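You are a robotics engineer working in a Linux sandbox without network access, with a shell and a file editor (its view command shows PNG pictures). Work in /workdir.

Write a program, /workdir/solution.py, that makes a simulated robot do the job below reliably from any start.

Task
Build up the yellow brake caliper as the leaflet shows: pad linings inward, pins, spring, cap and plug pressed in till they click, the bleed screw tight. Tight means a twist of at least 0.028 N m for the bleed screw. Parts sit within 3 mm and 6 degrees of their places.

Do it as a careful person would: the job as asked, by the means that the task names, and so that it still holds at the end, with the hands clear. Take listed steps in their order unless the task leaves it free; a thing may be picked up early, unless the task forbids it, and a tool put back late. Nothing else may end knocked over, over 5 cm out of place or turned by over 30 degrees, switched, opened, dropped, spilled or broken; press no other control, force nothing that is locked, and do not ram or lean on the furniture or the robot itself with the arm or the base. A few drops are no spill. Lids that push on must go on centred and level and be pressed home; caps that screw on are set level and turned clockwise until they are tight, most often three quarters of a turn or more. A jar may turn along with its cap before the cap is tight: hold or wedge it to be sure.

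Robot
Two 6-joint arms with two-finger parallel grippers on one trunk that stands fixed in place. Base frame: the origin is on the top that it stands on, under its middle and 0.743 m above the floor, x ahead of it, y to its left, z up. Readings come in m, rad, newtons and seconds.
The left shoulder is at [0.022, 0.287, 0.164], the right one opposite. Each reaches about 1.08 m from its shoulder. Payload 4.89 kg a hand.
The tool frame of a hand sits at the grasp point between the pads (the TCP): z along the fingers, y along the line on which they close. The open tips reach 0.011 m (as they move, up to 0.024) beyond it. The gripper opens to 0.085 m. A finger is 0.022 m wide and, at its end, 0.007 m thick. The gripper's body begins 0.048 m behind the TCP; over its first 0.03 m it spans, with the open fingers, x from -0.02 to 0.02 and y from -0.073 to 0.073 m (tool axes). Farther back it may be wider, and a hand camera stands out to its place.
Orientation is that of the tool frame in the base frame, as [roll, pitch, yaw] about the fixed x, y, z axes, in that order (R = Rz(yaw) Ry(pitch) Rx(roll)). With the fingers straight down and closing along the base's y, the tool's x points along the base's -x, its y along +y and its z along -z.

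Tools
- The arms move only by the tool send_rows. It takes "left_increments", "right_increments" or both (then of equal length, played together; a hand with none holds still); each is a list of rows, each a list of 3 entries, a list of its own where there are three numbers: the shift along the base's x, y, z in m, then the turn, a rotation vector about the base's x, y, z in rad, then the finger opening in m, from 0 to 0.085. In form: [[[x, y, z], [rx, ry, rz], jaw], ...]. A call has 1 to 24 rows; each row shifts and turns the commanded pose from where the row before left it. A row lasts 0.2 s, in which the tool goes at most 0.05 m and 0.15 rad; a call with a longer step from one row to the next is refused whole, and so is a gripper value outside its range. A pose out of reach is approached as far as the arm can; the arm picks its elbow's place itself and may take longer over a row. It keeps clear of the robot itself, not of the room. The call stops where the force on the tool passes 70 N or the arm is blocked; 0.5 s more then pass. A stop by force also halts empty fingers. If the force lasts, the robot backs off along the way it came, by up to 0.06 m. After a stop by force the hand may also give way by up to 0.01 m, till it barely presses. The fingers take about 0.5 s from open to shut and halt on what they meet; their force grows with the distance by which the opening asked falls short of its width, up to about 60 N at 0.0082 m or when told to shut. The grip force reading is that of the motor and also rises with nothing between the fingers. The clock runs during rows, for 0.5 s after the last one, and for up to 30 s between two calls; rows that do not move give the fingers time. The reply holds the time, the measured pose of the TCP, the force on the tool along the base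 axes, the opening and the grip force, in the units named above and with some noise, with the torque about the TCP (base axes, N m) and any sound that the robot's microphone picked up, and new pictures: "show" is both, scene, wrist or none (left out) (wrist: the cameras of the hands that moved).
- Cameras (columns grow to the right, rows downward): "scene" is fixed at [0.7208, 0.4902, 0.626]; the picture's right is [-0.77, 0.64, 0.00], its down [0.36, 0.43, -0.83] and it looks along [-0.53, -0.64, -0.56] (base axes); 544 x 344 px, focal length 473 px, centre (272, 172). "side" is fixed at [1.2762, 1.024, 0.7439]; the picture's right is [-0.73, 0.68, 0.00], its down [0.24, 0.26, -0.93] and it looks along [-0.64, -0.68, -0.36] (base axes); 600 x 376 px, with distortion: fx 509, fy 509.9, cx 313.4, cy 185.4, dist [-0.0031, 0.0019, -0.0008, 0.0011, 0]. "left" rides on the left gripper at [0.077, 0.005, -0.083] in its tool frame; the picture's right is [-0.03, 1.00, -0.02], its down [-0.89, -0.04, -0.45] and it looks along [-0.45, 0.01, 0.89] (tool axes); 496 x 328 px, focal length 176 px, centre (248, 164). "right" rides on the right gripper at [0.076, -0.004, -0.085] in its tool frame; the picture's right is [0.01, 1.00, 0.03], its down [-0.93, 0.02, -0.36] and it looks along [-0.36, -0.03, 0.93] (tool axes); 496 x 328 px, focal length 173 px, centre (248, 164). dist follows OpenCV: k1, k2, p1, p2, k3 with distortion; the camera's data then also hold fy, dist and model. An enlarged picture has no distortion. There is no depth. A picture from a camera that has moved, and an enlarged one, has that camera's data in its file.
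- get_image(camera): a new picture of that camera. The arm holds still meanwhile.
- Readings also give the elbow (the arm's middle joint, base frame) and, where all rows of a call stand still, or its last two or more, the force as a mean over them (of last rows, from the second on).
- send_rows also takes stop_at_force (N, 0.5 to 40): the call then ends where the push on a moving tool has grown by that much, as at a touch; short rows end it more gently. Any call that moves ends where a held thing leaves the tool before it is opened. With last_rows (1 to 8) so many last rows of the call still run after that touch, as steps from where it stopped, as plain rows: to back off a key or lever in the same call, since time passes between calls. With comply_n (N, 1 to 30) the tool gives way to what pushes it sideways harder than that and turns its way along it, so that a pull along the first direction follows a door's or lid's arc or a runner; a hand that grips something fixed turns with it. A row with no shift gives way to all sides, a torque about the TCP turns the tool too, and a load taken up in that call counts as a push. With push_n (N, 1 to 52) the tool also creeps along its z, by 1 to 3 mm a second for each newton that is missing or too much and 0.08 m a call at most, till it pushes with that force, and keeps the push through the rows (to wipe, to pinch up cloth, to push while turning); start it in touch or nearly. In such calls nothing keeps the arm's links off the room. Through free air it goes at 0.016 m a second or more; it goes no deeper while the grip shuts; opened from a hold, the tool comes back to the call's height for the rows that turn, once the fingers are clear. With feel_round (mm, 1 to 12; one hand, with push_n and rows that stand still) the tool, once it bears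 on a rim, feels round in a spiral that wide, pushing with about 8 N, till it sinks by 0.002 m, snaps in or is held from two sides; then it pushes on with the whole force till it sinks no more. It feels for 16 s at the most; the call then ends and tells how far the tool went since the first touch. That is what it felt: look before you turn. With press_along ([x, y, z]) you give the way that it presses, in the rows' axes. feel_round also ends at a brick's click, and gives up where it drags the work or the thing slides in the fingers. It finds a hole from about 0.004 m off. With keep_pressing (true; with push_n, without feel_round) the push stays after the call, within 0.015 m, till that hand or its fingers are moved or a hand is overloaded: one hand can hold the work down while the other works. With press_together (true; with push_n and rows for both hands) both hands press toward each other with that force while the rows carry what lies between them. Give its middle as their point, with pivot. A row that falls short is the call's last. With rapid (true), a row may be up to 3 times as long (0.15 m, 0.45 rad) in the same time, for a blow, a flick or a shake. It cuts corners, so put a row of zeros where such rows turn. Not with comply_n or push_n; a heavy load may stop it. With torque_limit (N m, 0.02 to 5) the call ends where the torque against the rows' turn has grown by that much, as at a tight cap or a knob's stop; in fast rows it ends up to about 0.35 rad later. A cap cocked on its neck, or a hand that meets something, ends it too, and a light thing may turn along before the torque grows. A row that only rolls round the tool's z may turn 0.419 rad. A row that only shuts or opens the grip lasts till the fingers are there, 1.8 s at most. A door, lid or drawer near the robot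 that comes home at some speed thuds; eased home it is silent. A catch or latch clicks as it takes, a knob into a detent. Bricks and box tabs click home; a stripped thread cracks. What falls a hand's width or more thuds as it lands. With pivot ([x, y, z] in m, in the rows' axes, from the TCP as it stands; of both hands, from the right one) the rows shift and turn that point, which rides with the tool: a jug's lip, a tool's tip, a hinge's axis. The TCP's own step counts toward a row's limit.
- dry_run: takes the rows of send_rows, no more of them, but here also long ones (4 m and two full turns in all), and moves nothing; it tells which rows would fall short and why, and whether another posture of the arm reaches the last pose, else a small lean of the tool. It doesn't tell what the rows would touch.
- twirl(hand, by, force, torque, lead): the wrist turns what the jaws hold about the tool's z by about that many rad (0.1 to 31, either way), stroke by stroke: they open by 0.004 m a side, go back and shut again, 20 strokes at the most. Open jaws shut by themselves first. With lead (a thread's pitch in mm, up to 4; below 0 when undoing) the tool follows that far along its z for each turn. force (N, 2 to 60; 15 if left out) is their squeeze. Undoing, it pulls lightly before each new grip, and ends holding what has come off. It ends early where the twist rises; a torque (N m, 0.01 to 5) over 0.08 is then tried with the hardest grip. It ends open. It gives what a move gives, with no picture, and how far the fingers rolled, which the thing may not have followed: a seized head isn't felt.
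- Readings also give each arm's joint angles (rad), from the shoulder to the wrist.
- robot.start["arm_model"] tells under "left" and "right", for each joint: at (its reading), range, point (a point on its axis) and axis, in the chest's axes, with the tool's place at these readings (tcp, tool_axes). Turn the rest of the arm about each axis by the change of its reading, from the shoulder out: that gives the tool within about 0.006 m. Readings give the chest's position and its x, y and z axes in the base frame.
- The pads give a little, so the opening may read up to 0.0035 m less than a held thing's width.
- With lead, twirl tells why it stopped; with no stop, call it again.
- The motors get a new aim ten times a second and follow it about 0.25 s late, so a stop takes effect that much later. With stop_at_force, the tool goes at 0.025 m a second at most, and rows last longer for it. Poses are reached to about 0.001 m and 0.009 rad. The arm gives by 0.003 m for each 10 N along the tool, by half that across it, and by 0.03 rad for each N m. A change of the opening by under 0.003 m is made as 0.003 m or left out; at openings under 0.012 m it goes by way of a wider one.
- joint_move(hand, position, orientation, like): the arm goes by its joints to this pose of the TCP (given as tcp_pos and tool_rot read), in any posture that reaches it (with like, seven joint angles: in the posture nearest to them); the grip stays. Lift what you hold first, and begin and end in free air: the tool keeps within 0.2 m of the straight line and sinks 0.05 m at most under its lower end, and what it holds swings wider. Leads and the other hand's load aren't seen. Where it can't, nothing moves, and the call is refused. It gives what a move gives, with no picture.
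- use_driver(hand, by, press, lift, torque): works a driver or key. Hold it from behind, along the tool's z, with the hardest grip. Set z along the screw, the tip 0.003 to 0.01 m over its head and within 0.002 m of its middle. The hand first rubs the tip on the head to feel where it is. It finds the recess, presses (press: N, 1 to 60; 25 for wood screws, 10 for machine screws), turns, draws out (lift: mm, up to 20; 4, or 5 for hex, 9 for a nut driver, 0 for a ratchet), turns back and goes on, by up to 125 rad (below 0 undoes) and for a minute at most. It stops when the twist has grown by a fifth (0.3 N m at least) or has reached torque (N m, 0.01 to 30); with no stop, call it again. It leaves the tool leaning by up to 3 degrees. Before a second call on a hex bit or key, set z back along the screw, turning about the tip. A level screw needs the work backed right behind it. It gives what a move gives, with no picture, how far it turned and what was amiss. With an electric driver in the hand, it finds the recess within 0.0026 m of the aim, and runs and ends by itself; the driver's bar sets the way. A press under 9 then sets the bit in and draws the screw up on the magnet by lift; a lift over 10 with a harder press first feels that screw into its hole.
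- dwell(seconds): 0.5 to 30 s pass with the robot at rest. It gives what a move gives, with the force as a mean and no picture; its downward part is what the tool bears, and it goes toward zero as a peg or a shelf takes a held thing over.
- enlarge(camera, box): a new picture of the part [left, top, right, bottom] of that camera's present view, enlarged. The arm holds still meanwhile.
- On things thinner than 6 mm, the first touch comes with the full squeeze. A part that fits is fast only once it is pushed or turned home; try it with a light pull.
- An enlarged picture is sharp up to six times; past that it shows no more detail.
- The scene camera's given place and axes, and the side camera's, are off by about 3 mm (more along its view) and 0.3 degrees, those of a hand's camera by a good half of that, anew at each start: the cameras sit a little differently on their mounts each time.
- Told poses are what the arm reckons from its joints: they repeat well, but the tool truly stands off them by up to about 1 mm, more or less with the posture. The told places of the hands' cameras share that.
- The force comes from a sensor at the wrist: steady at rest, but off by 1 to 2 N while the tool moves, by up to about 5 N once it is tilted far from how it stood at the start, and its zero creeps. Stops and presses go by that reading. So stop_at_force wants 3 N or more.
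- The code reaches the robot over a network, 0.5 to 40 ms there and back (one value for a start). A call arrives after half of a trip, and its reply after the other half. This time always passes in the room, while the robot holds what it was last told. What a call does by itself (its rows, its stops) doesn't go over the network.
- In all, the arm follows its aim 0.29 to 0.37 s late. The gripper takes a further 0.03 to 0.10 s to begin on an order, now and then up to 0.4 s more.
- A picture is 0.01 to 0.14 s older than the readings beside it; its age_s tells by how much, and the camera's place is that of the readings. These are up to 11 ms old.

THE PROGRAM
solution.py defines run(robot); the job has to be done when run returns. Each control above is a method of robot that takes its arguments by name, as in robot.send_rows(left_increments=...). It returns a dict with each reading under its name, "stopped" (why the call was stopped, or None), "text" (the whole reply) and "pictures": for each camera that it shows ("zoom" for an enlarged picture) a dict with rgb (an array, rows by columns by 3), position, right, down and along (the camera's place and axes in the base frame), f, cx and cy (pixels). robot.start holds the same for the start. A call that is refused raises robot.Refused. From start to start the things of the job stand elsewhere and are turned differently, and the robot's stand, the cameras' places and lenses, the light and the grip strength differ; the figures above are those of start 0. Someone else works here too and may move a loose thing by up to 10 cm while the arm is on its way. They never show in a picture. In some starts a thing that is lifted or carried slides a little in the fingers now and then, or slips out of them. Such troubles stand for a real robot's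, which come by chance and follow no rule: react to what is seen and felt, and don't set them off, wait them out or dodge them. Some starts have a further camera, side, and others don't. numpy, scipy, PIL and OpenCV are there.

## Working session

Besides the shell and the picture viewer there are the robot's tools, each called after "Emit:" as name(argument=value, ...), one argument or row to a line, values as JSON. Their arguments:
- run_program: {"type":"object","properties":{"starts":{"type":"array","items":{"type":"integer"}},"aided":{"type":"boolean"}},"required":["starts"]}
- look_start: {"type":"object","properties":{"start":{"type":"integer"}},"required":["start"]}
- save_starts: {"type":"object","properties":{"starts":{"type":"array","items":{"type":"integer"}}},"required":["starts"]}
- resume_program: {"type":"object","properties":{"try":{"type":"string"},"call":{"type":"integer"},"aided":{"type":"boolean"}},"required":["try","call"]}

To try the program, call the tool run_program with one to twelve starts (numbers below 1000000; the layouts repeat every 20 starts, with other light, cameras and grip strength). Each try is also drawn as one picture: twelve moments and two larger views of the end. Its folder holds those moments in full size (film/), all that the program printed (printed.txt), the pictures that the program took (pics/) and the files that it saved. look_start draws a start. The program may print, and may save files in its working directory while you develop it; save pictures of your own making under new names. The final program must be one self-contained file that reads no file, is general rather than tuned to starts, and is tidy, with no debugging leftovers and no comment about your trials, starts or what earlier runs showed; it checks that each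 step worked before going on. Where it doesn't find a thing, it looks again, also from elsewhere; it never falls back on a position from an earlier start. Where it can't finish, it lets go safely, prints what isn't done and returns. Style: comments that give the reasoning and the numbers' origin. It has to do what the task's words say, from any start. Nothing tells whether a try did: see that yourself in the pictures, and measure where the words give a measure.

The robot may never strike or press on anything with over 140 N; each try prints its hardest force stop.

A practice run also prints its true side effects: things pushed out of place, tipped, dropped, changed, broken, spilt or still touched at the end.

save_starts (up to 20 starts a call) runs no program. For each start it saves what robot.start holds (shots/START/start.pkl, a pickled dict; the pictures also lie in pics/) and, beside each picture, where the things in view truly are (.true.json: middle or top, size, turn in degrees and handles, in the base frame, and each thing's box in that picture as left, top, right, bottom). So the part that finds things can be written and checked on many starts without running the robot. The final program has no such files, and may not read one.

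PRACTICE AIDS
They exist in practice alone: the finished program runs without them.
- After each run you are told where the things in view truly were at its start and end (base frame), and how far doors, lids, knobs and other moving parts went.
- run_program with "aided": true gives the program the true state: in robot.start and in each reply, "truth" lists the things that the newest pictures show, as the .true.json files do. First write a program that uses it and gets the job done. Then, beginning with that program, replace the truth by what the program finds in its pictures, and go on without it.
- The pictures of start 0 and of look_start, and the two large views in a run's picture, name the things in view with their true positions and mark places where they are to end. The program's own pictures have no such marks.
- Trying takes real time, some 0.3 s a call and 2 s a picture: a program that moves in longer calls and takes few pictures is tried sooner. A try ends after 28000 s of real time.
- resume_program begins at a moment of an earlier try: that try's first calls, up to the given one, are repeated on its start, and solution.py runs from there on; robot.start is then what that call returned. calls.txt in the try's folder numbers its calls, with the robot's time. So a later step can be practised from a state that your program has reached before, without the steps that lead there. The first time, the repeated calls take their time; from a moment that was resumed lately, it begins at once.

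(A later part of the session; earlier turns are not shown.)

```bash
cd /workdir && cat src/j_parts.py && cat dev/t52.py && ls runs | tail -15 && cat runs/055_start273/printed.txt
```

```text
# ---------------------------------------------------------------------------------------------
# The parts: how each is held, and how it goes in
# ---------------------------------------------------------------------------------------------

# tips: the fingertips' pose in the part's frame. width: the opening read when it is held there.
# cost: how much room the grip is worth less than the best one. short: how far from its seat the
# part is when the fingers are in the way and have to take it anew.
Grip = collections.namedtuple("Grip", "tips width cost short")

# nose: the point that enters first. way: where it goes, in the caliper's frame. stroke: from the
# nose entering to the seat. spins: the turns about z that leave the part as it is. squeeze: how far
# the jaws are told to shut beyond its width. bears: how far before its seat it may come to a stop
# by right, to be pressed or screwed on from there. clicks: whether it has a catch.
Kind = collections.namedtuple("Kind", "shape colour grips nose way stroke spins squeeze bears clicks")


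def at(x, y, z, yaw=0, tip=ZERO):
    """A pose from mm and degrees: first tipped by a rotation vector, then turned by yaw."""
    return Pose(MM * np.array([x, y, z]), turn(yaw * DEG * Z) @ turn(np.multiply(tip, DEG)))


def tipped(pose, hinge, tip):
    """A pose turned about a hinge's origin, by a rotation vector in degrees along the hinge's axes."""
    return hinge @ at(0, 0, 0, 0, tip) @ hinge.inverse() @ pose


# The ways that a part can lie on a level top.
RESTS = {
    PAD: [at(0, 0, PAD_HEIGHT), at(0, 36, PLATE_HALF, 0, -90 * X), at(0, -36, -LINING_Y, 0, 90 * X)],
    PIN: [at(-35, 0, 4.7, 0, 1.6 * Y)],
    SPRING: [at(0, 0, 0), at(0, 0, 10.55, 0, 90 * X), at(0, 0, SPRING_HEIGHT, 0, 180 * X)],
    SCREW: [at(0, -15, 5.3, 0, 90 * X)],
    PLUG: [at(0, -11, 6.1, 0, 102 * X), at(0, 0, 0, 0, 180 * X), at(0, 0, PLUG_LENGTH)],
    CAP: [at(0, 0, CAP_LENGTH), at(0, -7, 6.4, 0, 90 * X), at(0, 0, 0, 0, 180 * X)]}

LEANS = (0, -12, 12, -22, 22)


def grips_at(x, z, lowest, width, yaws, leans=LEANS, cost=0.0, short=0.0):
    """Grips with the fingers' middle line through a point (mm) and their lowest corner at a level.
    They may lean about the line on which they close, which takes the wrist round what is near."""
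    grips = []
    for yaw, lean in itertools.product(yaws, leans):
        sin, cos = abs(math.sin(lean * DEG)), math.cos(lean * DEG)
        depth = (z - lowest - CORNER_X * sin - CORNER_RADIUS * (1 - cos)) / cos
        line = Pose(MM * np.array([x, 0, z]), pointing_down(yaw * DEG) @ turn(lean * DEG * Y))
        grips.append(Grip(line @ Pose(depth * MM * Z), width * MM, cost + abs(lean) / 100, short * MM))
    return grips


def pin_grips():
    """By the head, best with the camera over the point. Where the hand cannot get that far back
    from the caliper, by the shank between the cradle's posts, to be fed in hand over hand. Off a
    flat top, the fingertips get just past its middle."""
    grips, depths = [], [(lean, -8) for lean in LEANS] + [(0, -2.3)]
    for yaw, (lean, lowest) in itertools.product((0, 180), depths):
        ahead = 11.5 + abs(lean) / 7  # from the fingers' middle to where they meet the washer
        cost = 0.6 * (yaw != 0) + 0.4 * (lowest != -8)
        grips += grips_at(-ahead, 0, lowest, 9.1, [yaw], [lean], cost)
        for x, width in ((-6, 9.1), (-2, 9.1), (2, 9.1), (17, 5), (25, 5), (34, 5), (39, 5), (43, 5), (47, 5)):
            grips += grips_at(x, 0, lowest, width, [yaw], [lean], cost + 0.6 + x / 50, short=x + ahead + 1.5)
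    return grips


def fallen_grips(shape, lowest, width, short, leans=(25, 35, 45, 90)):
    """For a part that lies on its side: the fingers lean far off its axis, so that leaning the hand
    over stands it up. Their corners reach along it to a level (mm), and to 1.3 mm over what it lies on."""
    grips, corners = [], box((-CORNER_X, CORNER_X), [0], [-CORNER_RADIUS])
    for rest, yaw, lean in itertools.product(RESTS[shape], (90, 270), leans):
        side, ways = round(rest.R[2, 1]), np.array([X, rest.R[2], Z])
        if side:
            axes = turn(-side * lean * DEG * X) @ pointing_down(yaw * DEG)
            levels = (0, CORNER_RADIUS + 1.3 - rest.p[2] / MM, CORNER_RADIUS + lowest)
            tips = np.linalg.solve(ways, levels - (corners @ axes.T @ ways.T).min(0))
            grips.append(Grip(Pose(tips * MM, axes), width * MM, 1.1 + abs(lean - 45) / 200, short * MM))
    return grips


def crosswise_grips():
    """For a pad that lies flat with no room at its sides: by top and foot, only to lay it elsewhere."""
    return [Grip(rest.inverse() @ Pose(MM * np.array([x, 0, 1.3]), pointing_down(yaw * DEG)), PAD_HEIGHT * MM,
                 1.3 + abs(x) / 100, math.inf) for rest in RESTS[PAD][1:] for yaw in (0, 180) for x in (0, -15, 15)]


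FULL_GRIP = 10 * MM
STROKE = 120 * DEG  # the wrist turns the screw by two flats at a time
ALL_ROUND, FLATS = range(0, 360, 30), range(0, 360, 60)
# By the back plate's top, in the middle, where the fingers pass between the caliper's lugs.
PAD_KIND = Kind(PAD, DRAB, grips_at(0, -8, -16, 4.7, (0, 180)) + fallen_grips(PAD, -43, 71.7, 33) + crosswise_grips(),
                -PAD_HEIGHT * MM * Z, -Z, 70.5 * MM, [0], FULL_GRIP, 2 * MM, False)
PIN_KIND = Kind(PIN, DRAB, pin_grips(), PIN_LENGTH * MM * X, Y, PIN_LENGTH * MM, [0], FULL_GRIP, 55 * MM, True)
# By the walls of its hat, or else by its edges, so that the fingers stay clear of the pads.
SPRING_KIND = Kind(SPRING, STEEL, grips_at(0, 20, 12.5, 17.3, (90, 270)) +
                   grips_at(0, 20, 14, 21.1, (0, 180), cost=0.3) + fallen_grips(SPRING, 12.5, 17.3, 3),
                   ZERO, -Z, 10 * MM, [0, 180], FULL_GRIP, 5 * MM, True)
# By two flats of its hexagon, and upright, as the wrist has to turn it.
SCREW_KIND = Kind(SCREW, BRASS, grips_at(0, -14, -17.3, 10.5, FLATS, [0]) + fallen_grips(SCREW, -23, 11.5, 6),
                  -SCREW_LENGTH * MM * Z, -Z, 10.1 * MM, FLATS, 5 * MM, 7.5 * MM, False)
# By its knob. Upside down, it is taken by its stem and laid on its side first; so is the cap.
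PLUG_KIND = Kind(PLUG, RED, grips_at(0, -5, -9.5, 12.4, ALL_ROUND) +
                 fallen_grips(PLUG, -11, 12.4, 2, (25, 35, 90)) + fallen_grips(PLUG, -31.5, 8.4, 40, [141]),
                 -PLUG_LENGTH * MM * Z, -Z, 9 * MM, ALL_ROUND, FULL_GRIP, 5 * MM, True)
# The cap is hollow rubber: a full grip flattens it to 7 mm.
CAP_KIND = Kind(CAP, BLACK, grips_at(0, -5, -9, 12.8, ALL_ROUND) +
                fallen_grips(CAP, -13.5, 12.8, 3) + fallen_grips(CAP, -20, 12.8, 40, [135]),
                -CAP_LENGTH * MM * Z, -Z, 11 * MM, ALL_ROUND, 6 * MM, 6 * MM, True)

# Where the parts are laid out: the holder, the places in it, and how far from them they may sit.
HOLES = ((24, 42.7), (71.75, 42.7))
HOMES = {
    PAD: (RACK, [at(x, slot * RACK_SLOT_Y + side * 4.77, RACK_FLOOR + PAD_HEIGHT, 90 - 90 * side)
                 for slot in (-1, 1) for side in (-1, 1) for x in range(-28, 29, 7)], 0.002),
    PIN: (BLOCK, [at(x, side * CRADLE_Y + y, CRADLE_Z, 90 * side)
                  for x in CRADLE_XS for side in (-1, 1) for y in range(-12, 13, 4)], 0.002),
    SCREW: (BLOCK, [at(x, y, 38.6, yaw) for x, y in HOLES for yaw in (0, 20, 40)], 0.005),
    PLUG: (BLOCK, [at(x, y, 32.1) for x, y in HOLES], 0.005),
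    CAP: (BLOCK, [], 0)}

# seat: the part's place in the caliper's frame, turned the way that suits the hand. rest: instead of
# that, the pose in which it is to be laid down. tools: the tool's poses that need room.
Plan = collections.namedtuple("Plan", "hand grip seat rest tools")


class Part(Body):
    """A body that has a seat on the caliper. Its pose is None while it has yet to be found."""

    def __init__(self, name, kind, seat):
        super().__init__(kind.shape, None)
        self.name, self.kind, self.seat = name, kind, seat
        self.fast = False   # whether it has clicked, or been screwed tight
        self.traces = []    # the places where it was last known to be, the latest first
        self.failures = []  # the plans that came to nothing
        self.barred = []    # those of them that were out of reach, as it lies now

    @property
    def colour(self):
        """The colour to look for. The spring shines only while it stands as it was laid out."""
        return None if self.shape is SPRING and self.traces else self.kind.colour

    def lose(self, place):
        self.pose, self.hand, self.traces, self.barred = None, None, [place] + self.traces, []

    def trust(self, body):
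        """How much a match counts: less where the part has turned out not to be."""
        return 0.85 ** sum(norm(body.pose.p - place) < 0.02 for place in self.traces[1:] if body.pose)


def tool_at(pose, grip):
    """The tool's pose when it holds a part that is at this pose."""
    tips = pose @ grip.tips
    return Pose(tips.p - finger_reach(grip.width) * tips.R[:, 2], tips.R)


def opening(grip):
    """The jaws' opening on the way to a grip and away from it: 5 mm to spare on each side."""
    return grip.width + 10 * MM


def hovering(tool):
    """The pose from which the camera takes its last look at a part, with the fingers clear of it."""
    return tool @ Pose(-0.05 * Z)


# A part sets out with its nose so far before the hole. Before that it is measured so far higher up,
# where it is clear of the caliper even if it has slid in the fingers.
STAND_OFF, OVER_SEAT = 3 * MM, 16 * MM


# Turns in the caliper's frame that swing a pin's head up or aside, the smallest first.
SLANTS = sorted(box(range(-12, 1), [0], range(-20, 21)), key=norm)


def on_way(part, seat, caliper, back):
    """A part's pose so far before its seat. Where the mast stands close before the caliper, a pin
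    enters aslant, by as little as takes its head past; its lug, 13 mm deep, has play for that."""
    pose = caliper.pose @ seat.shifted(-back * part.kind.way)
    if part.shape is not PIN:
        return pose
    hinge = Pose(pose.out(min(back + 6.5 * MM, PIN_LENGTH) * X), caliper.pose.R)
    slanted = (tipped(pose, hinge, slant) for slant in SLANTS)
    return next((pin for pin in slanted if MAST_STEM.clearance(pin.out(PIN.patch.skin)) > 1.5 * MM), pose)


def short_of_seat(part, pose, caliper):
    """How far a part's nose is from where it belongs: back along its way, and to the side."""
    off = caliper.pose.into(pose.out(part.kind.nose)) - part.seat.out(part.kind.nose)
    back = -off @ part.kind.way
    return back, norm(off + back * part.kind.way)


def is_begun(part, pose, caliper):
    """Whether a part at this pose sits in its hole, if not all the way."""
    back, aside = short_of_seat(part, pose, caliper)
    return back < part.kind.stroke - MM and aside < 6 * MM


def plans_to_seat(part, caliper):
    """All ways to take a part to its seat. One that already sits in its hole only has to be pushed on."""
    kind, begun, back = part.kind, is_begun(part, part.pose, caliper), short_of_seat(part, part.pose, caliper)[0]
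    grips = [grip for grip in kind.grips if grip.short <= (max(0, back - 10 * MM) if begun else kind.stroke)]
    before = functools.cache(lambda seat, by: on_way(part, seat, caliper, by))
    for grip, seat in itertools.product(grips, spun(part.seat, kind.spins)):
        if begun and norm(turn_between(part.pose.R, caliper.pose.R @ seat.R)) > 0.6:
            continue
        tools = [tool_at(part.pose, grip), tool_at(before(seat, grip.short), grip)]
        tools += [hovering(tool) for tool in tools]
        if not begun:
            tools += [tool_at(before(seat, kind.stroke + STAND_OFF), grip).shifted(up * Z) for up in (0, OVER_SEAT)]
        if part.shape is SCREW and not grip.short:
            tools += [tools[1] @ upright(ZERO, share * STROKE) for share in (0.25, 0.5, 0.75, 1, 1.25)]
        yield from (Plan(hand, grip, seat, None, tools) for hand in HANDS)


def resting_poses(part, places):
    """The poses in which a part can be laid down at some places: on its side, or on its feet unless
    it is the plug, which would topple off its stem."""
    least = 45 * DEG if part.shape is PLUG else 0
    return [upright(place, yaw * DEG, part.pose.s) @ rest for place in places for rest in RESTS[part.shape]
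            for yaw in range(0, 360, 45) if least <= rest.lean < 120 * DEG]


def plans_to_lay_down(part, pose):
    """All ways to take a part to such a pose."""
    for grip in part.kind.grips:
        tools = [tool_at(part.pose, grip), tool_at(pose, grip)]
        if all(tool.lean > 110 * DEG for tool in tools):
            yield from (Plan(hand, grip, None, pose, tools + [hovering(tool) for tool in tools]) for hand in HANDS)


def best_plan(part, plans, bench, begun):
    """Of some plans, the one that leaves the most room for the least cost; None if none has room."""
    rooms, known, ranked = {hand: bench.room(hand, but=part, alone=True) for hand in HANDS}, {}, []

    def rating(hand, tool, grip):
        key = (hand, *tool.p.round(3), *tool.R.round(2).flat, grip.width)
        if key not in known:
            posture = Posture(hand, tool)
            known[key] = rooms[hand].around(posture, opening(grip), ROOM_AT_WORK), posture.roll, posture.bend
        return known[key]

    for plan in plans:
        hand, grip = plan.hand, plan.grip
        if any(barred.hand == hand and barred.grip is grip for barred in part.barred):
            continue
        if any(rating(hand, tool, grip)[0] <= 0 for tool in plan.tools):
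            continue
        spare, rolls, bends = zip(*(rating(hand, tool, grip) for tool in plan.tools))
        if not begun:
            spare += (rooms[hand].for_jaws(plan.tools[0], opening(grip), grip.width),)
        cost = grip.cost + 0.1 * (hand != bench.busy) + 0.02 * (np.ptp(rolls) + np.abs(rolls).max())
        cost += 3 * max(0, max(bends) - 2.6)  # a sharply bent elbow brings the forearm up against the robot
        cost += sum(0.08 * (failed.hand == hand) + 0.05 * (failed.grip is grip) for failed in part.failures)
        ranked.append((min(spare), cost, plan))
    parking, best_worth, best = functools.cache(bench.parking), -math.inf, None
    for room, cost, plan in sorted(ranked, key=lambda entry: entry[1] - entry[0]):
        if room > 0 and room - cost > best_worth:
            room = min(room, parking(plan.hand)(plan.tools)[0])
            if room > 0 and room - cost > best_worth:
                best_worth, best = room - cost, plan
    return best


from lib import *
import re,time
def last_fallen(L):
    R=[]
    for l in open(L.d+'/trace.txt'):
        m=re.search(r'FALLEN back pad.* m(\S+) fit (\d+)',l)
        if m: R.append((float(m[1]),int(m[2])))
    return max(R)[1]
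for s,k in ((68,631),(76,None),(62,None),(64,None)):
    L=Log(f'050_start{s}'); k=k or last_fallen(L)
    J,part,b=job_at(L,k); part.pose=b.pose
    print(s,k,b.pose.p.round(4),round(J.bench.height,4),'low',(b.pose.out(PAD.corners)[:,2].min()-J.bench.height).round(4),[c.round(2).tolist() for c in J.survey.clearings()])
    for g in part.kind.grips:
        tl=tool_at(part.pose,g)
        if tl.lean>110*DEG:
            for h in HANDS:
                r=J.bench.room(h,but=part,alone=True)
                v=(r.around(Posture(h,tl),opening(g),ROOM_AT_WORK),r.around(Posture(h,hovering(tl)),opening(g),ROOM_AT_WORK),r.for_jaws(tl,opening(g),g.width))
                if v[0]>-8: print('  ',h,'lean',round(180-tl.lean/DEG),'cost',round(g.cost,2),np.round(v,2))
054_start246
054_start253
054_start259
055_start239
055_start243
055_start246
055_start263
055_start266
055_start273
055_start279
055_start286
055_start293
055_start299
055_start306
055_start319
back pad: stopped in row 5 (right hand): the held thing left the tool; the commanded pose is now the measured one
front pad: stopped in row 4 (right hand): the held thing left the tool; the commanded pose is now the measured one
front pad: neither hand has room to take it
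front pad: neither hand has room to take it
front pad: neither hand has room to take it
Stopped: the front pad could not be put in. Not fitted: front pad, first pin, second pin, spring, bleed screw, inlet plug, dust cap
real 792 s, cpu 248, 133 pictures, 226 MB
```

```bash
cd /workdir && cat dev/lib.py && cat src/h_room.py && cat src/c_models.py
```

```text
from ut import *
import os
src=''.join(open(f'/workdir/src/{f}').read() for f in sorted(os.listdir('/workdir/src')) if f.endswith('.py'))
exec(compile(src,'/tmp/all.py','exec')); open('/tmp/all.py','w').write(src)
A=np.array
def around(s):
    L=pickle.load(open(f'/workdir/data/around{s}.pkl','rb'))
    st=pickle.load(open(f'/workdir/shots/{s}/start.pkl','rb'))
    for c,p in st['pictures'].items(): L.append({**p,'cam':c,'tag':'start','read':st})
    cams={p['cam']:Camera(p['cam'],p) for p in L if p['tag']=='full'}
    S=[]
    for p in L:
        c=p['cam']; r=p['read']
        sh=Shot(cams[c],p,r)
        sh.tag=p['tag']; sh.read=r; S.append(sh)
    T={}
    for p in L:
        for t in p.get('truth') or []: T[(t['name'],tuple(t['centre']))]=t
    for f in glob.glob(f'/workdir/shots/{s}/pics/*.true.json'):
        for t in json.load(open(f))['things']: T[(t['name'],tuple(t['centre']))]=t
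    return S,list(T.values())
def crop(sh,pt,half,out=400,bodies=(),txt=''):
    c=sh.project(A(pt,float)); r=half*sh.f/sh.pose.into(pt)[2]; k=out/2/r
    M=A([[k,0,out/2-k*c[0]],[0,k,out/2-k*c[1]]])
    im=cv2.warpAffine(sh.rgb,M,(out,out),flags=cv2.INTER_CUBIC).clip(0,255).astype(np.uint8)
    for b in bodies:
        for u,v in outline(b,sh,bodies,3/k)[1]*k+M[:,2]:
            if 0<=u<out-1 and 0<=v<out-1: im[int(round(v)),int(round(u))]=(0,255,0)
    cv2.putText(im,txt,(2,out-6),0,0.45,(255,0,255),1)
    return im
def best(S,pt,n=3,b=30):
    pt=A(pt,float); o=sorted([s for s in S if s.inside(s.project(pt),b)],key=lambda s:-s.f/norm(s.pose.p-pt)); R={}
    for s in o: R.setdefault(s.camera.name,s)
    return list(R.values())[:n]
class Log:
    def __init__(s,d):
        if not d.startswith('/'): d=sorted(glob.glob(f'/workdir/runs/*{d}'))[-1]
        s.d=d; s.S,s.F=pickle.load(open(d+'/log.pkl','rb')); s.cams={}
    def pic(s,n):
        p=dict(s.S[n]); p['rgb']=cv2.imread(s.d+'/'+p['rgb']) if isinstance(p['rgb'],str) else cv2.imdecode(p['rgb'],1); return p
    def shot(s,n,pose=None):
        p=s.pic(n); sh=Shot(Camera(p['cam'],p),p,p['read']); sh.n=n
        if pose is None:
            near=[(abs(m-n),m,c) for f in s.F for m,c in zip(f['shots'],f['cams']) if s.S[m]['cam']==p['cam']]
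            if near:
                _,m,c=min(near[::-1],key=lambda x:x[0]); q=s.S[m]
                sh.told=sh.told@(Pose(q['position'],np.column_stack([q['right'],q['down'],q['along']])).inverse()@Pose(*c))
        else: sh.told=Pose(*pose)
        return sh
    def fit(s,k):
        f=s.F[k]; G=globals()
        return Body(G[f['shape']],Pose(*f['pose']),f['hand']),[s.shot(n,c) for n,c in zip(f['shots'],f['cams'])],[Body(G[n],Pose(*p),h) for n,p,h in f['others'] if n]
    def view(s,k,out=400,half=None,ov=True):
        b,shots,o=s.fit(k); R=[]
        for sh in shots:
            pt=b.pose_in(sh).out(b.shape.middle); h=half or b.shape.radius*1.3+0.006
            im=crop(sh,pt,h,out,(),f'#{k} {sh.camera.name}{sh.n} m{s.F[k]["match"]:.2f}')
            c=sh.project(pt); kk=out/2/(h*sh.f/sh.pose.into(pt)[2])
            for u,v in (outline(b,sh,o,5/kk)[1]-c)*kk+out/2:
                if ov and 1<=u<out-1 and 1<=v<out-1: im[int(round(v)),int(round(u))]=(0,255,0)
            R.append(im)
        return R
class FakeRig:
    def __init__(s,read): s.readings=read; s.jaws={h:0.02 for h in HANDS}
    def tool(s,h): return tool_pose(s.readings,h)
def bench_at(L,k):
    """Bench as it stood at fit k"""
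    b,shots,o=L.fit(k); B=Bench(FakeRig(L.S[L.F[k]['shots'][0]]['read'])); B.things=o
    cal=[t for t in o+[b] if t.shape is CALIPER][0]; B.height,B.size=cal.pose.p[2],cal.pose.s
    return B,cal,b
def job_at(L,k):
    """a Job without a robot, as things stood at fit k"""
    B,cal,b=bench_at(L,k); R=type('R',(),{})
    global Rig; real=Rig; fake=B.rig; fake.first_shots=[]; Rig=lambda r:fake; J=Job(None); Rig=real
    J.bench.height,J.bench.size=B.height,B.size
    for t in B.things:
        u=next((u for u in J.bench.things[::-1] if u.shape is t.shape and not u.pose),None)
        if u: u.pose=t.pose
    J.survey.wide_shots=[L.shot(n) for n in range(9) if L.S[n]['cam']!='side' and L.S[n]['f']<600]
    J.survey.calibrated=set(HANDS)
    part=next((p for p in J.parts if p.shape is b.shape and not p.pose),None)
    return J,part,b
# ---------------------------------------------------------------------------------------------
# Getting about: room for the arms, and ways through it
# ---------------------------------------------------------------------------------------------

ROOM_WANTED = 0.02       # round the arms, and round the fingers while they travel
ROOM_AT_WORK = 1.5 * MM  # round the fingers at a part or a seat


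class Room:
    """The free space between things, the bench top, the mast and the other arm's balls."""

    def __init__(self, things, bench, balls):
        self.tree = cKDTree(np.vstack([9 * Z] + [thing.pose.out(points) for thing in things
                                                 for points in (thing.shape.skin, thing.shape.corners)]))
        self.bench, self.balls = bench, np.vstack([MAST, balls])

    def gaps(self, balls):
        to_things = self.tree.query(balls[:, :3], distance_upper_bound=0.12)[0]
        return np.minimum(np.minimum(to_things, balls[:, 2] - self.bench) - balls[:, 3],
                          gaps_between(balls, self.balls))

    def around(self, posture, jaw, at_fingers=ROOM_WANTED):
        """1 if the arm has all the room wanted, 0 if it touches."""
        if not posture.reached:
            return -9.0
        balls = hand_balls(round(jaw, 3))
        wanted = np.interp(balls[:, 2], [-0.09, -0.02], [ROOM_WANTED, at_fingers])
        shoulder, upper_arm, *rest = posture.arm
        hand = posture.carried(balls)
        hand_gaps = np.minimum(self.gaps(hand), gaps_between(hand, np.vstack([shoulder, upper_arm])))
        return min(1.0, (hand_gaps / wanted).min(), self.gaps(np.vstack([upper_arm, *rest])).min() / ROOM_WANTED)

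    def for_jaws(self, tool, wide, shut):
        """The same for the pads as they shut, by their exact shape."""
        near = self.tree.data[[0] + self.tree.query_ball_point(tool.p, 0.04)]
        return min(1.0, jaws_sweep(wide, shut).clearance(tool.into(near)) / ROOM_AT_WORK)

    def along(self, hand, path, jaw, load):
        """The room at each pose of a path: for the arm, and for its load (balls in the tool frame)."""
        postures = [Posture(hand, pose) for pose in path]
        return np.array([(self.around(posture, jaw),
                          self.gaps(posture.carried(load)).min(initial=ROOM_WANTED) / ROOM_WANTED)
                         for posture in postures])

    def way(self, hand, start, goal, jaw, load, reaches):
        """The poses on the way from one to another that has the most room for the least detour: up,
        across and down, if need be by a bow out to the front. Only close to an end that is tight
        itself may it be tight. Returns None if there is no such way that the arm also reaches."""
        at_ends = self.along(hand, [start, goal], jaw, load)
        # Clear within 0.1 m of the ends; an arm that stands too near to something may take longer.
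        leeway = np.array([[0.3 if at_ends[0, 0] < -0.2 else 0.1, 0.1], [0.1, 0.1]])
        # A bow may lead out over the bench's edge, so it counts for more with something in the hand.
        detours = sorted((rise + bow * (3 if len(load) else 1), bow, rise)
                         for bow in (0, 0.08, 0.2) for rise in (0, 0.04, 0.1, 0.16, 0.24, 0.32, 0.42))
        best_worth, best = -math.inf, None
        for detour, bow, rise in detours:
            if at_ends[1, 0] < -0.2 or best_worth > at_ends.min(0).mean() + 1 - detour:
                break
            level = min(start.p[2], goal.p[2]) + rise
            first, last = (pose.shifted(max(0, level - pose.p[2]) * Z) for pose in (start, goal))
            corners = [first, first.shifted(bow * X), last.shifted(bow * X), last]
            across = [pose for a, b in zip(corners, corners[1:]) for pose in swung(hand, a, b)] or [last]
            up, down = swung(hand, start, first), swung(hand, last, goal)
            path = up + across + down
            room = self.along(hand, path, jaw, load)
            apart = np.array([[norm((pose.p - end.p)[:2]) + 0.05 * norm(pose.R - end.R) for end in (start, goal)]
                              for pose in path])
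            needed = (at_ends - 0.2 + apart[..., None] / leeway).min(1).clip(None, 0.2)
            worth = room.min(0).mean() + room[len(up):len(up + across)].min() - detour
            if worth > best_worth and np.all(room > needed) and reaches(hand, path):
                best_worth, best = worth, path + [goal]
        return best


def swung(hand, start, goal):
    """Tool poses, about a row apart, between two. Swing and roll change evenly, so the wrist turns
    the way round that its joint allows."""
    first, last = bearings(hand, start), bearings(hand, goal)
    leans = [turn_between(np.eye(3), held_out(hand, *at).R.T @ pose.R) for at, pose in ((first, start), (last, goal))]
    swing, _, _, roll = last - first
    count = math.ceil(max(1.2 * norm(goal.p - start.p) / ROW_SHIFT,
                          (abs(swing - roll) + norm(leans[1] - leans[0])) / ROW_TURN) - 1e-3)
    return [held_out(hand, *(first + t * (last - first))) @ Pose(ZERO, turn((1 - t) * leans[0] + t * leans[1]))
            for t in np.linspace(0, 1, count + 1)[1:]]


def parked(hand, swing):
    """An arm folded up high, over all that stands on the bench and over the other arm's wrist."""
    return held_out(hand, swing, 0.27, 0.6, -1.5)


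# All measures below are in mm at size 1 and were taken from calibrated close-up pictures. The
# caliper, its parts and their holders share one size factor, which is measured at run time.

# Caliper: origin on the bench under its middle, x along the disc, y the way that the pins go in.
BOSS_X, BOSS_Y, BOSS_TOP = 53.45, 43.95, 100.8
PIN_X, PIN_Z, WASHER_Y = 22.95, 95.15, -40.05
WALL_Y, DISC_Y, BRIDGE_TOP = 26.5, 10.7, 91.5


def caliper_shape():
    def wall(inset, top):
        return mirrored([(66.7 - inset / 2, top), (69.7 - inset, top - 3 + inset / 2),
                         (69.7 - inset, 45.4), (46.9 - inset / 2, 23.4 + inset)])

    arc = [(130 * math.sin(a), 130 * math.cos(a) - 57.55) for a in np.linspace(-0.32, 0.32, 13)]
    solids = [prism(arc + mirrored([(40, 24)]), (-DISC_Y, DISC_Y)),
              box((-100.25, 100.25), (-71.7, 71.7), (0, 6))]
    blinds = [box((-45, 45), (-30, 30), (23, 32)), box((-88, 88), (-11, 11), (6, 45))]
    loops = []
    for side in (-1, 1):
        boss, washer = (side * BOSS_X, BOSS_Y, 0), (side * PIN_X, 0, PIN_Z)
        bridge = [(39.5, BRIDGE_TOP), (63, BRIDGE_TOP), (68.7, 85.8), (68.7, 76), (37, 76), (37, 86)]
        solids += [
            turned(boss, 2, [(70, 9.3), (BOSS_TOP, 9.3)]),
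            turned(washer, 1, [(-38.4, 6.8), (WASHER_Y, 6.8)]),
            prism([(side * x, z) for x, z in bridge], (-32.5, 32.5)),
            np.vstack([prism(wall(0, 78.8), [side * 26.6]), prism(wall(2, 79.15), [side * 53.45]),
                       prism(wall(0, 81.15), [side * 29.5, side * 51.45])]),
            turned((0, 0, 53.5), 1, [(side * 45, 24.8), (side * 58.2, 24.8), (side * 62.1, 21)])]
        blinds.append(box((side * 36.9, side * 69), (-30, 30), (29, 77)))
        loops += [(circle((side * BOSS_X, BOSS_Y, BOSS_TOP), 2, 4.9), Z),
                  (circle((side * PIN_X, WASHER_Y, PIN_Z), 1, 4.25), -Y)]
        loops += [(circle((0, side * WALL_Y, 53.5), 1, r), -side * Y) for r in (20.4, 12.75)]
        for end in (-1, 1):
            lug_ys = (end * WALL_Y, end * 38.3)
            solids += [
                np.vstack([turned(washer, 1, [(y, 7) for y in lug_ys]),
                           box((side * PIN_X - 7, side * PIN_X + 7), lug_ys, [77])]),
                turned((side * 57.4, 0, 62.45), 1, [(end * 53, 7.15), (end * 56.7, 7.15)], 12)[1::2]]
            loops.append((circle((side * 90.2, end * 61.1, 7), 2, 7.8), Z))
    return Shape(solids, loops, blinds)


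# Pad: origin at the top of the back plate, in the middle; the lining faces -y.
PAD_HEIGHT, PLATE_HALF, LINING_Y = 71.6, 2.36, -11.9


def pad_shape():
    plate = mirrored([(32.3, -PAD_HEIGHT), (35.85, -68), (35.85, -24.2), (31.55, -5.2), (26.85, 0)])
    lining = [(0.9, -71), (29.7, -71), (31.8, -69), (31.8, -32.8), (22.3, -29.5), (0.9, -27.1)]
    return Shape([prism(plate, (-PLATE_HALF, PLATE_HALF))] +
                 [prism([(side * x, z) for x, z in lining], (LINING_Y, -PLATE_HALF))
                  for side in (-1, 1)])


# Rack and block: origin on the bench under the middle. The places on them are those of the parts'
# own origins.
RACK_SLOT_Y, RACK_FLOOR = 33.4, 12.3
BLOCK_TOP, CRADLE_XS, CRADLE_Y, CRADLE_Z = 18.5, (-71.25, -23.35), -40.55, 31.35


def rack_shape():
    rails = [box((-42.8, 42.8), (slot * RACK_SLOT_Y + side * 8.7, slot * RACK_SLOT_Y + side * 15.7),
                 (11, 27.6)) for slot in (-1, 1) for side in (-1, 1)]
    return Shape([box((-52.55, 52.55), (-62.15, 62.15), (0, RACK_FLOOR))] + rails)


def block_shape():
    posts = [box((x + side * 3.4, x + side * 10.1), (end * 20.3, end * 27.4), (17, 31.95))
             for x in CRADLE_XS for side in (-1, 1) for end in (-1, 1)]
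    return Shape([box((-100.2, 100.2), (-71.25, 71.25), (0, BLOCK_TOP))] + posts)


# Spring: origin under its middle, level with its feet; x along it. Only the upper face shines,
# so the sheet is drawn thinner than it is.
SPRING_HEIGHT = 26.2


def spring_shape(ys):
    half = [(7.35, SPRING_HEIGHT), (9.15, 9.9), (30.9, 9.9), (38.4, 1.3), (48.1, 1.3)]
    line = np.array([(-x, z) for x, z in half[::-1]] + half)
    strips = [(a, b, unit(b - a)[::-1] * (0.2, -0.2)) for a, b in zip(line, line[1:])]
    return Shape([prism([a, b, b + under, a + under], ys) for a, b, under in strips])


def leaflet_shape():
    """Origin under the middle; the printed board leans back by 30 degrees, towards +y."""
    board = prism([(-95, 0), (-92, 0), (58, 261.5), (56, 262.5)], (-207, 207))
    ribs = [prism([(-90, 2), (79, 2), (8, 174)], (x - 1, x + 1)) for x in (-124, 124)]
    base = box((-92, 95), (-207, 207), (0, 2))
    return Shape([solid[:, [1, 0, 2]] for solid in (board, base)],
                 blinds=[rib[:, [1, 0, 2]] for rib in ribs])


# Pin: origin where the shank leaves the head, x towards the point.
PIN_LENGTH, HEAD_LENGTH = 80.0, 11.0
PIN_HEAD = turned(ZERO, 0, [(-HEAD_LENGTH, 4.7), (0, 4.7)])
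PIN = Shape([turned(ZERO, 0, [(0, 2.65), (75, 2.65), (PIN_LENGTH, 1)]), PIN_HEAD], patch=Shape([PIN_HEAD]))

# Screw, plug and cap: origin in the middle of the top, z up.
SCREW_LENGTH, PLUG_LENGTH, CAP_LENGTH = 30.4, 22.7, 14.0
SCREW = Shape([turned(ZERO, 2, [(0, 2.35), (-4.1, 3.5), (-7, 3.5)]),
               turned(ZERO, 2, [(-11.3, 6.3), (-19.7, 6.3)], 6),
               turned(ZERO, 2, [(-19.5, 4.8), (-SCREW_LENGTH, 4.8)])],
              blinds=[turned(ZERO, 2, [(-7, 2.6), (-11, 2.6)], 12)])
PLUG = Shape([turned(ZERO, 2, [(0, 6.2), (-11.5, 6.2)]),
              turned(ZERO, 2, [(-11.5, 8.6), (-13.3, 8.6)]),
              turned(ZERO, 2, [(-13, 4.4), (-PLUG_LENGTH, 4.0)])])
# The cap is dead black, so its top is drawn rounded: then only its outline counts.
CAP = Shape([turned(ZERO, 2, [(1.8 * math.cos(a) - 1.8, 4.6 + 1.8 * math.sin(a))
                              for a in np.linspace(0, math.pi / 2, 5)] + [(-CAP_LENGTH, 6.4)])])
CALIPER, PAD = caliper_shape(), pad_shape()
SPRING, SPRING_RIM = spring_shape((-10.55, 10.55)), spring_shape((10.35, 10.55))
RACK, BLOCK, LEAFLET = rack_shape(), block_shape(), leaflet_shape()

# The robot's mast, in the base frame: its leaning pole, its neck, and the bracket that juts from it.
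MAST_POLE = np.vstack([circle((0, 0, 80), 2, 20.5), circle((-170, 0, 800), 2, 20.5)])
MAST_STEM = Shape([MAST_POLE, turned(ZERO, 2, [(0, 30), (90, 30)])])
MAST_VIEW = Shape([MAST_POLE, turned(ZERO, 2, [(0, 50), (45, 50)]), box((-100, 73), (-26, 26), (86, 106))])

CORNER_X, CORNER_RADIUS = 6.05, 4.95  # the fingertips' rounded corners


def finger_reach(gap):
    """How far the fingertips stand beyond the TCP: the linkage swings them out as they shut."""
    return MM * np.interp(gap / MM, [0, 10, 20, 30, 40, 50, 60, 70, 85.3],
                          [24.2, 24.33, 24.0, 23.4, 22.3, 20.8, 18.8, 16.2, 10.96])


def finger_outline(gap):
    tip = finger_reach(gap) / MM
    return mirrored([(11, tip - 37.5)] + [
        (CORNER_X + CORNER_RADIUS * math.cos(a), tip - CORNER_RADIUS * (1 - math.sin(a)))
        for a in np.linspace(0, math.pi / 2, 6)])


def jaws_sweep(wide, shut):
    """The space in the tool frame that the two pads pass through as they shut."""
    return Shape([prism(finger_outline(shut), (side * shut / MM / 2, side * (wide / MM / 2 + 6.62)))
                  for side in (-1, 1)])


def gripper_shape(gap):
    """The gripper in the tool frame. Only the two pads are measured; the linkage just hides."""
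    half, tip, outline = gap / MM / 2 * 1.004, finger_reach(gap) / MM, finger_outline(gap)
    solids, blinds = [], [box((-32, 32), (-40, 40), (-130, -66))]
    for side in (-1, 1):
        solids += [prism(outline, (side * (half + a), side * (half + b)))
                   for a, b in ((0, 1.56), (1.56, 6.62))]
        knuckle = box((-15, 15), (side * (half + 1), side * (half + 22)), (tip - 60, tip - 39))
        blinds += [box((-8.5, 8.5), (side * (half + 6.8), side * (half + 16)), (tip - 40, tip - 5)),
                   np.vstack([knuckle, box((-21, 21), (side * 5, side * 72), (-90, -62))])]
    return Shape(solids, blinds=blinds, patch=Shape(solids))
```

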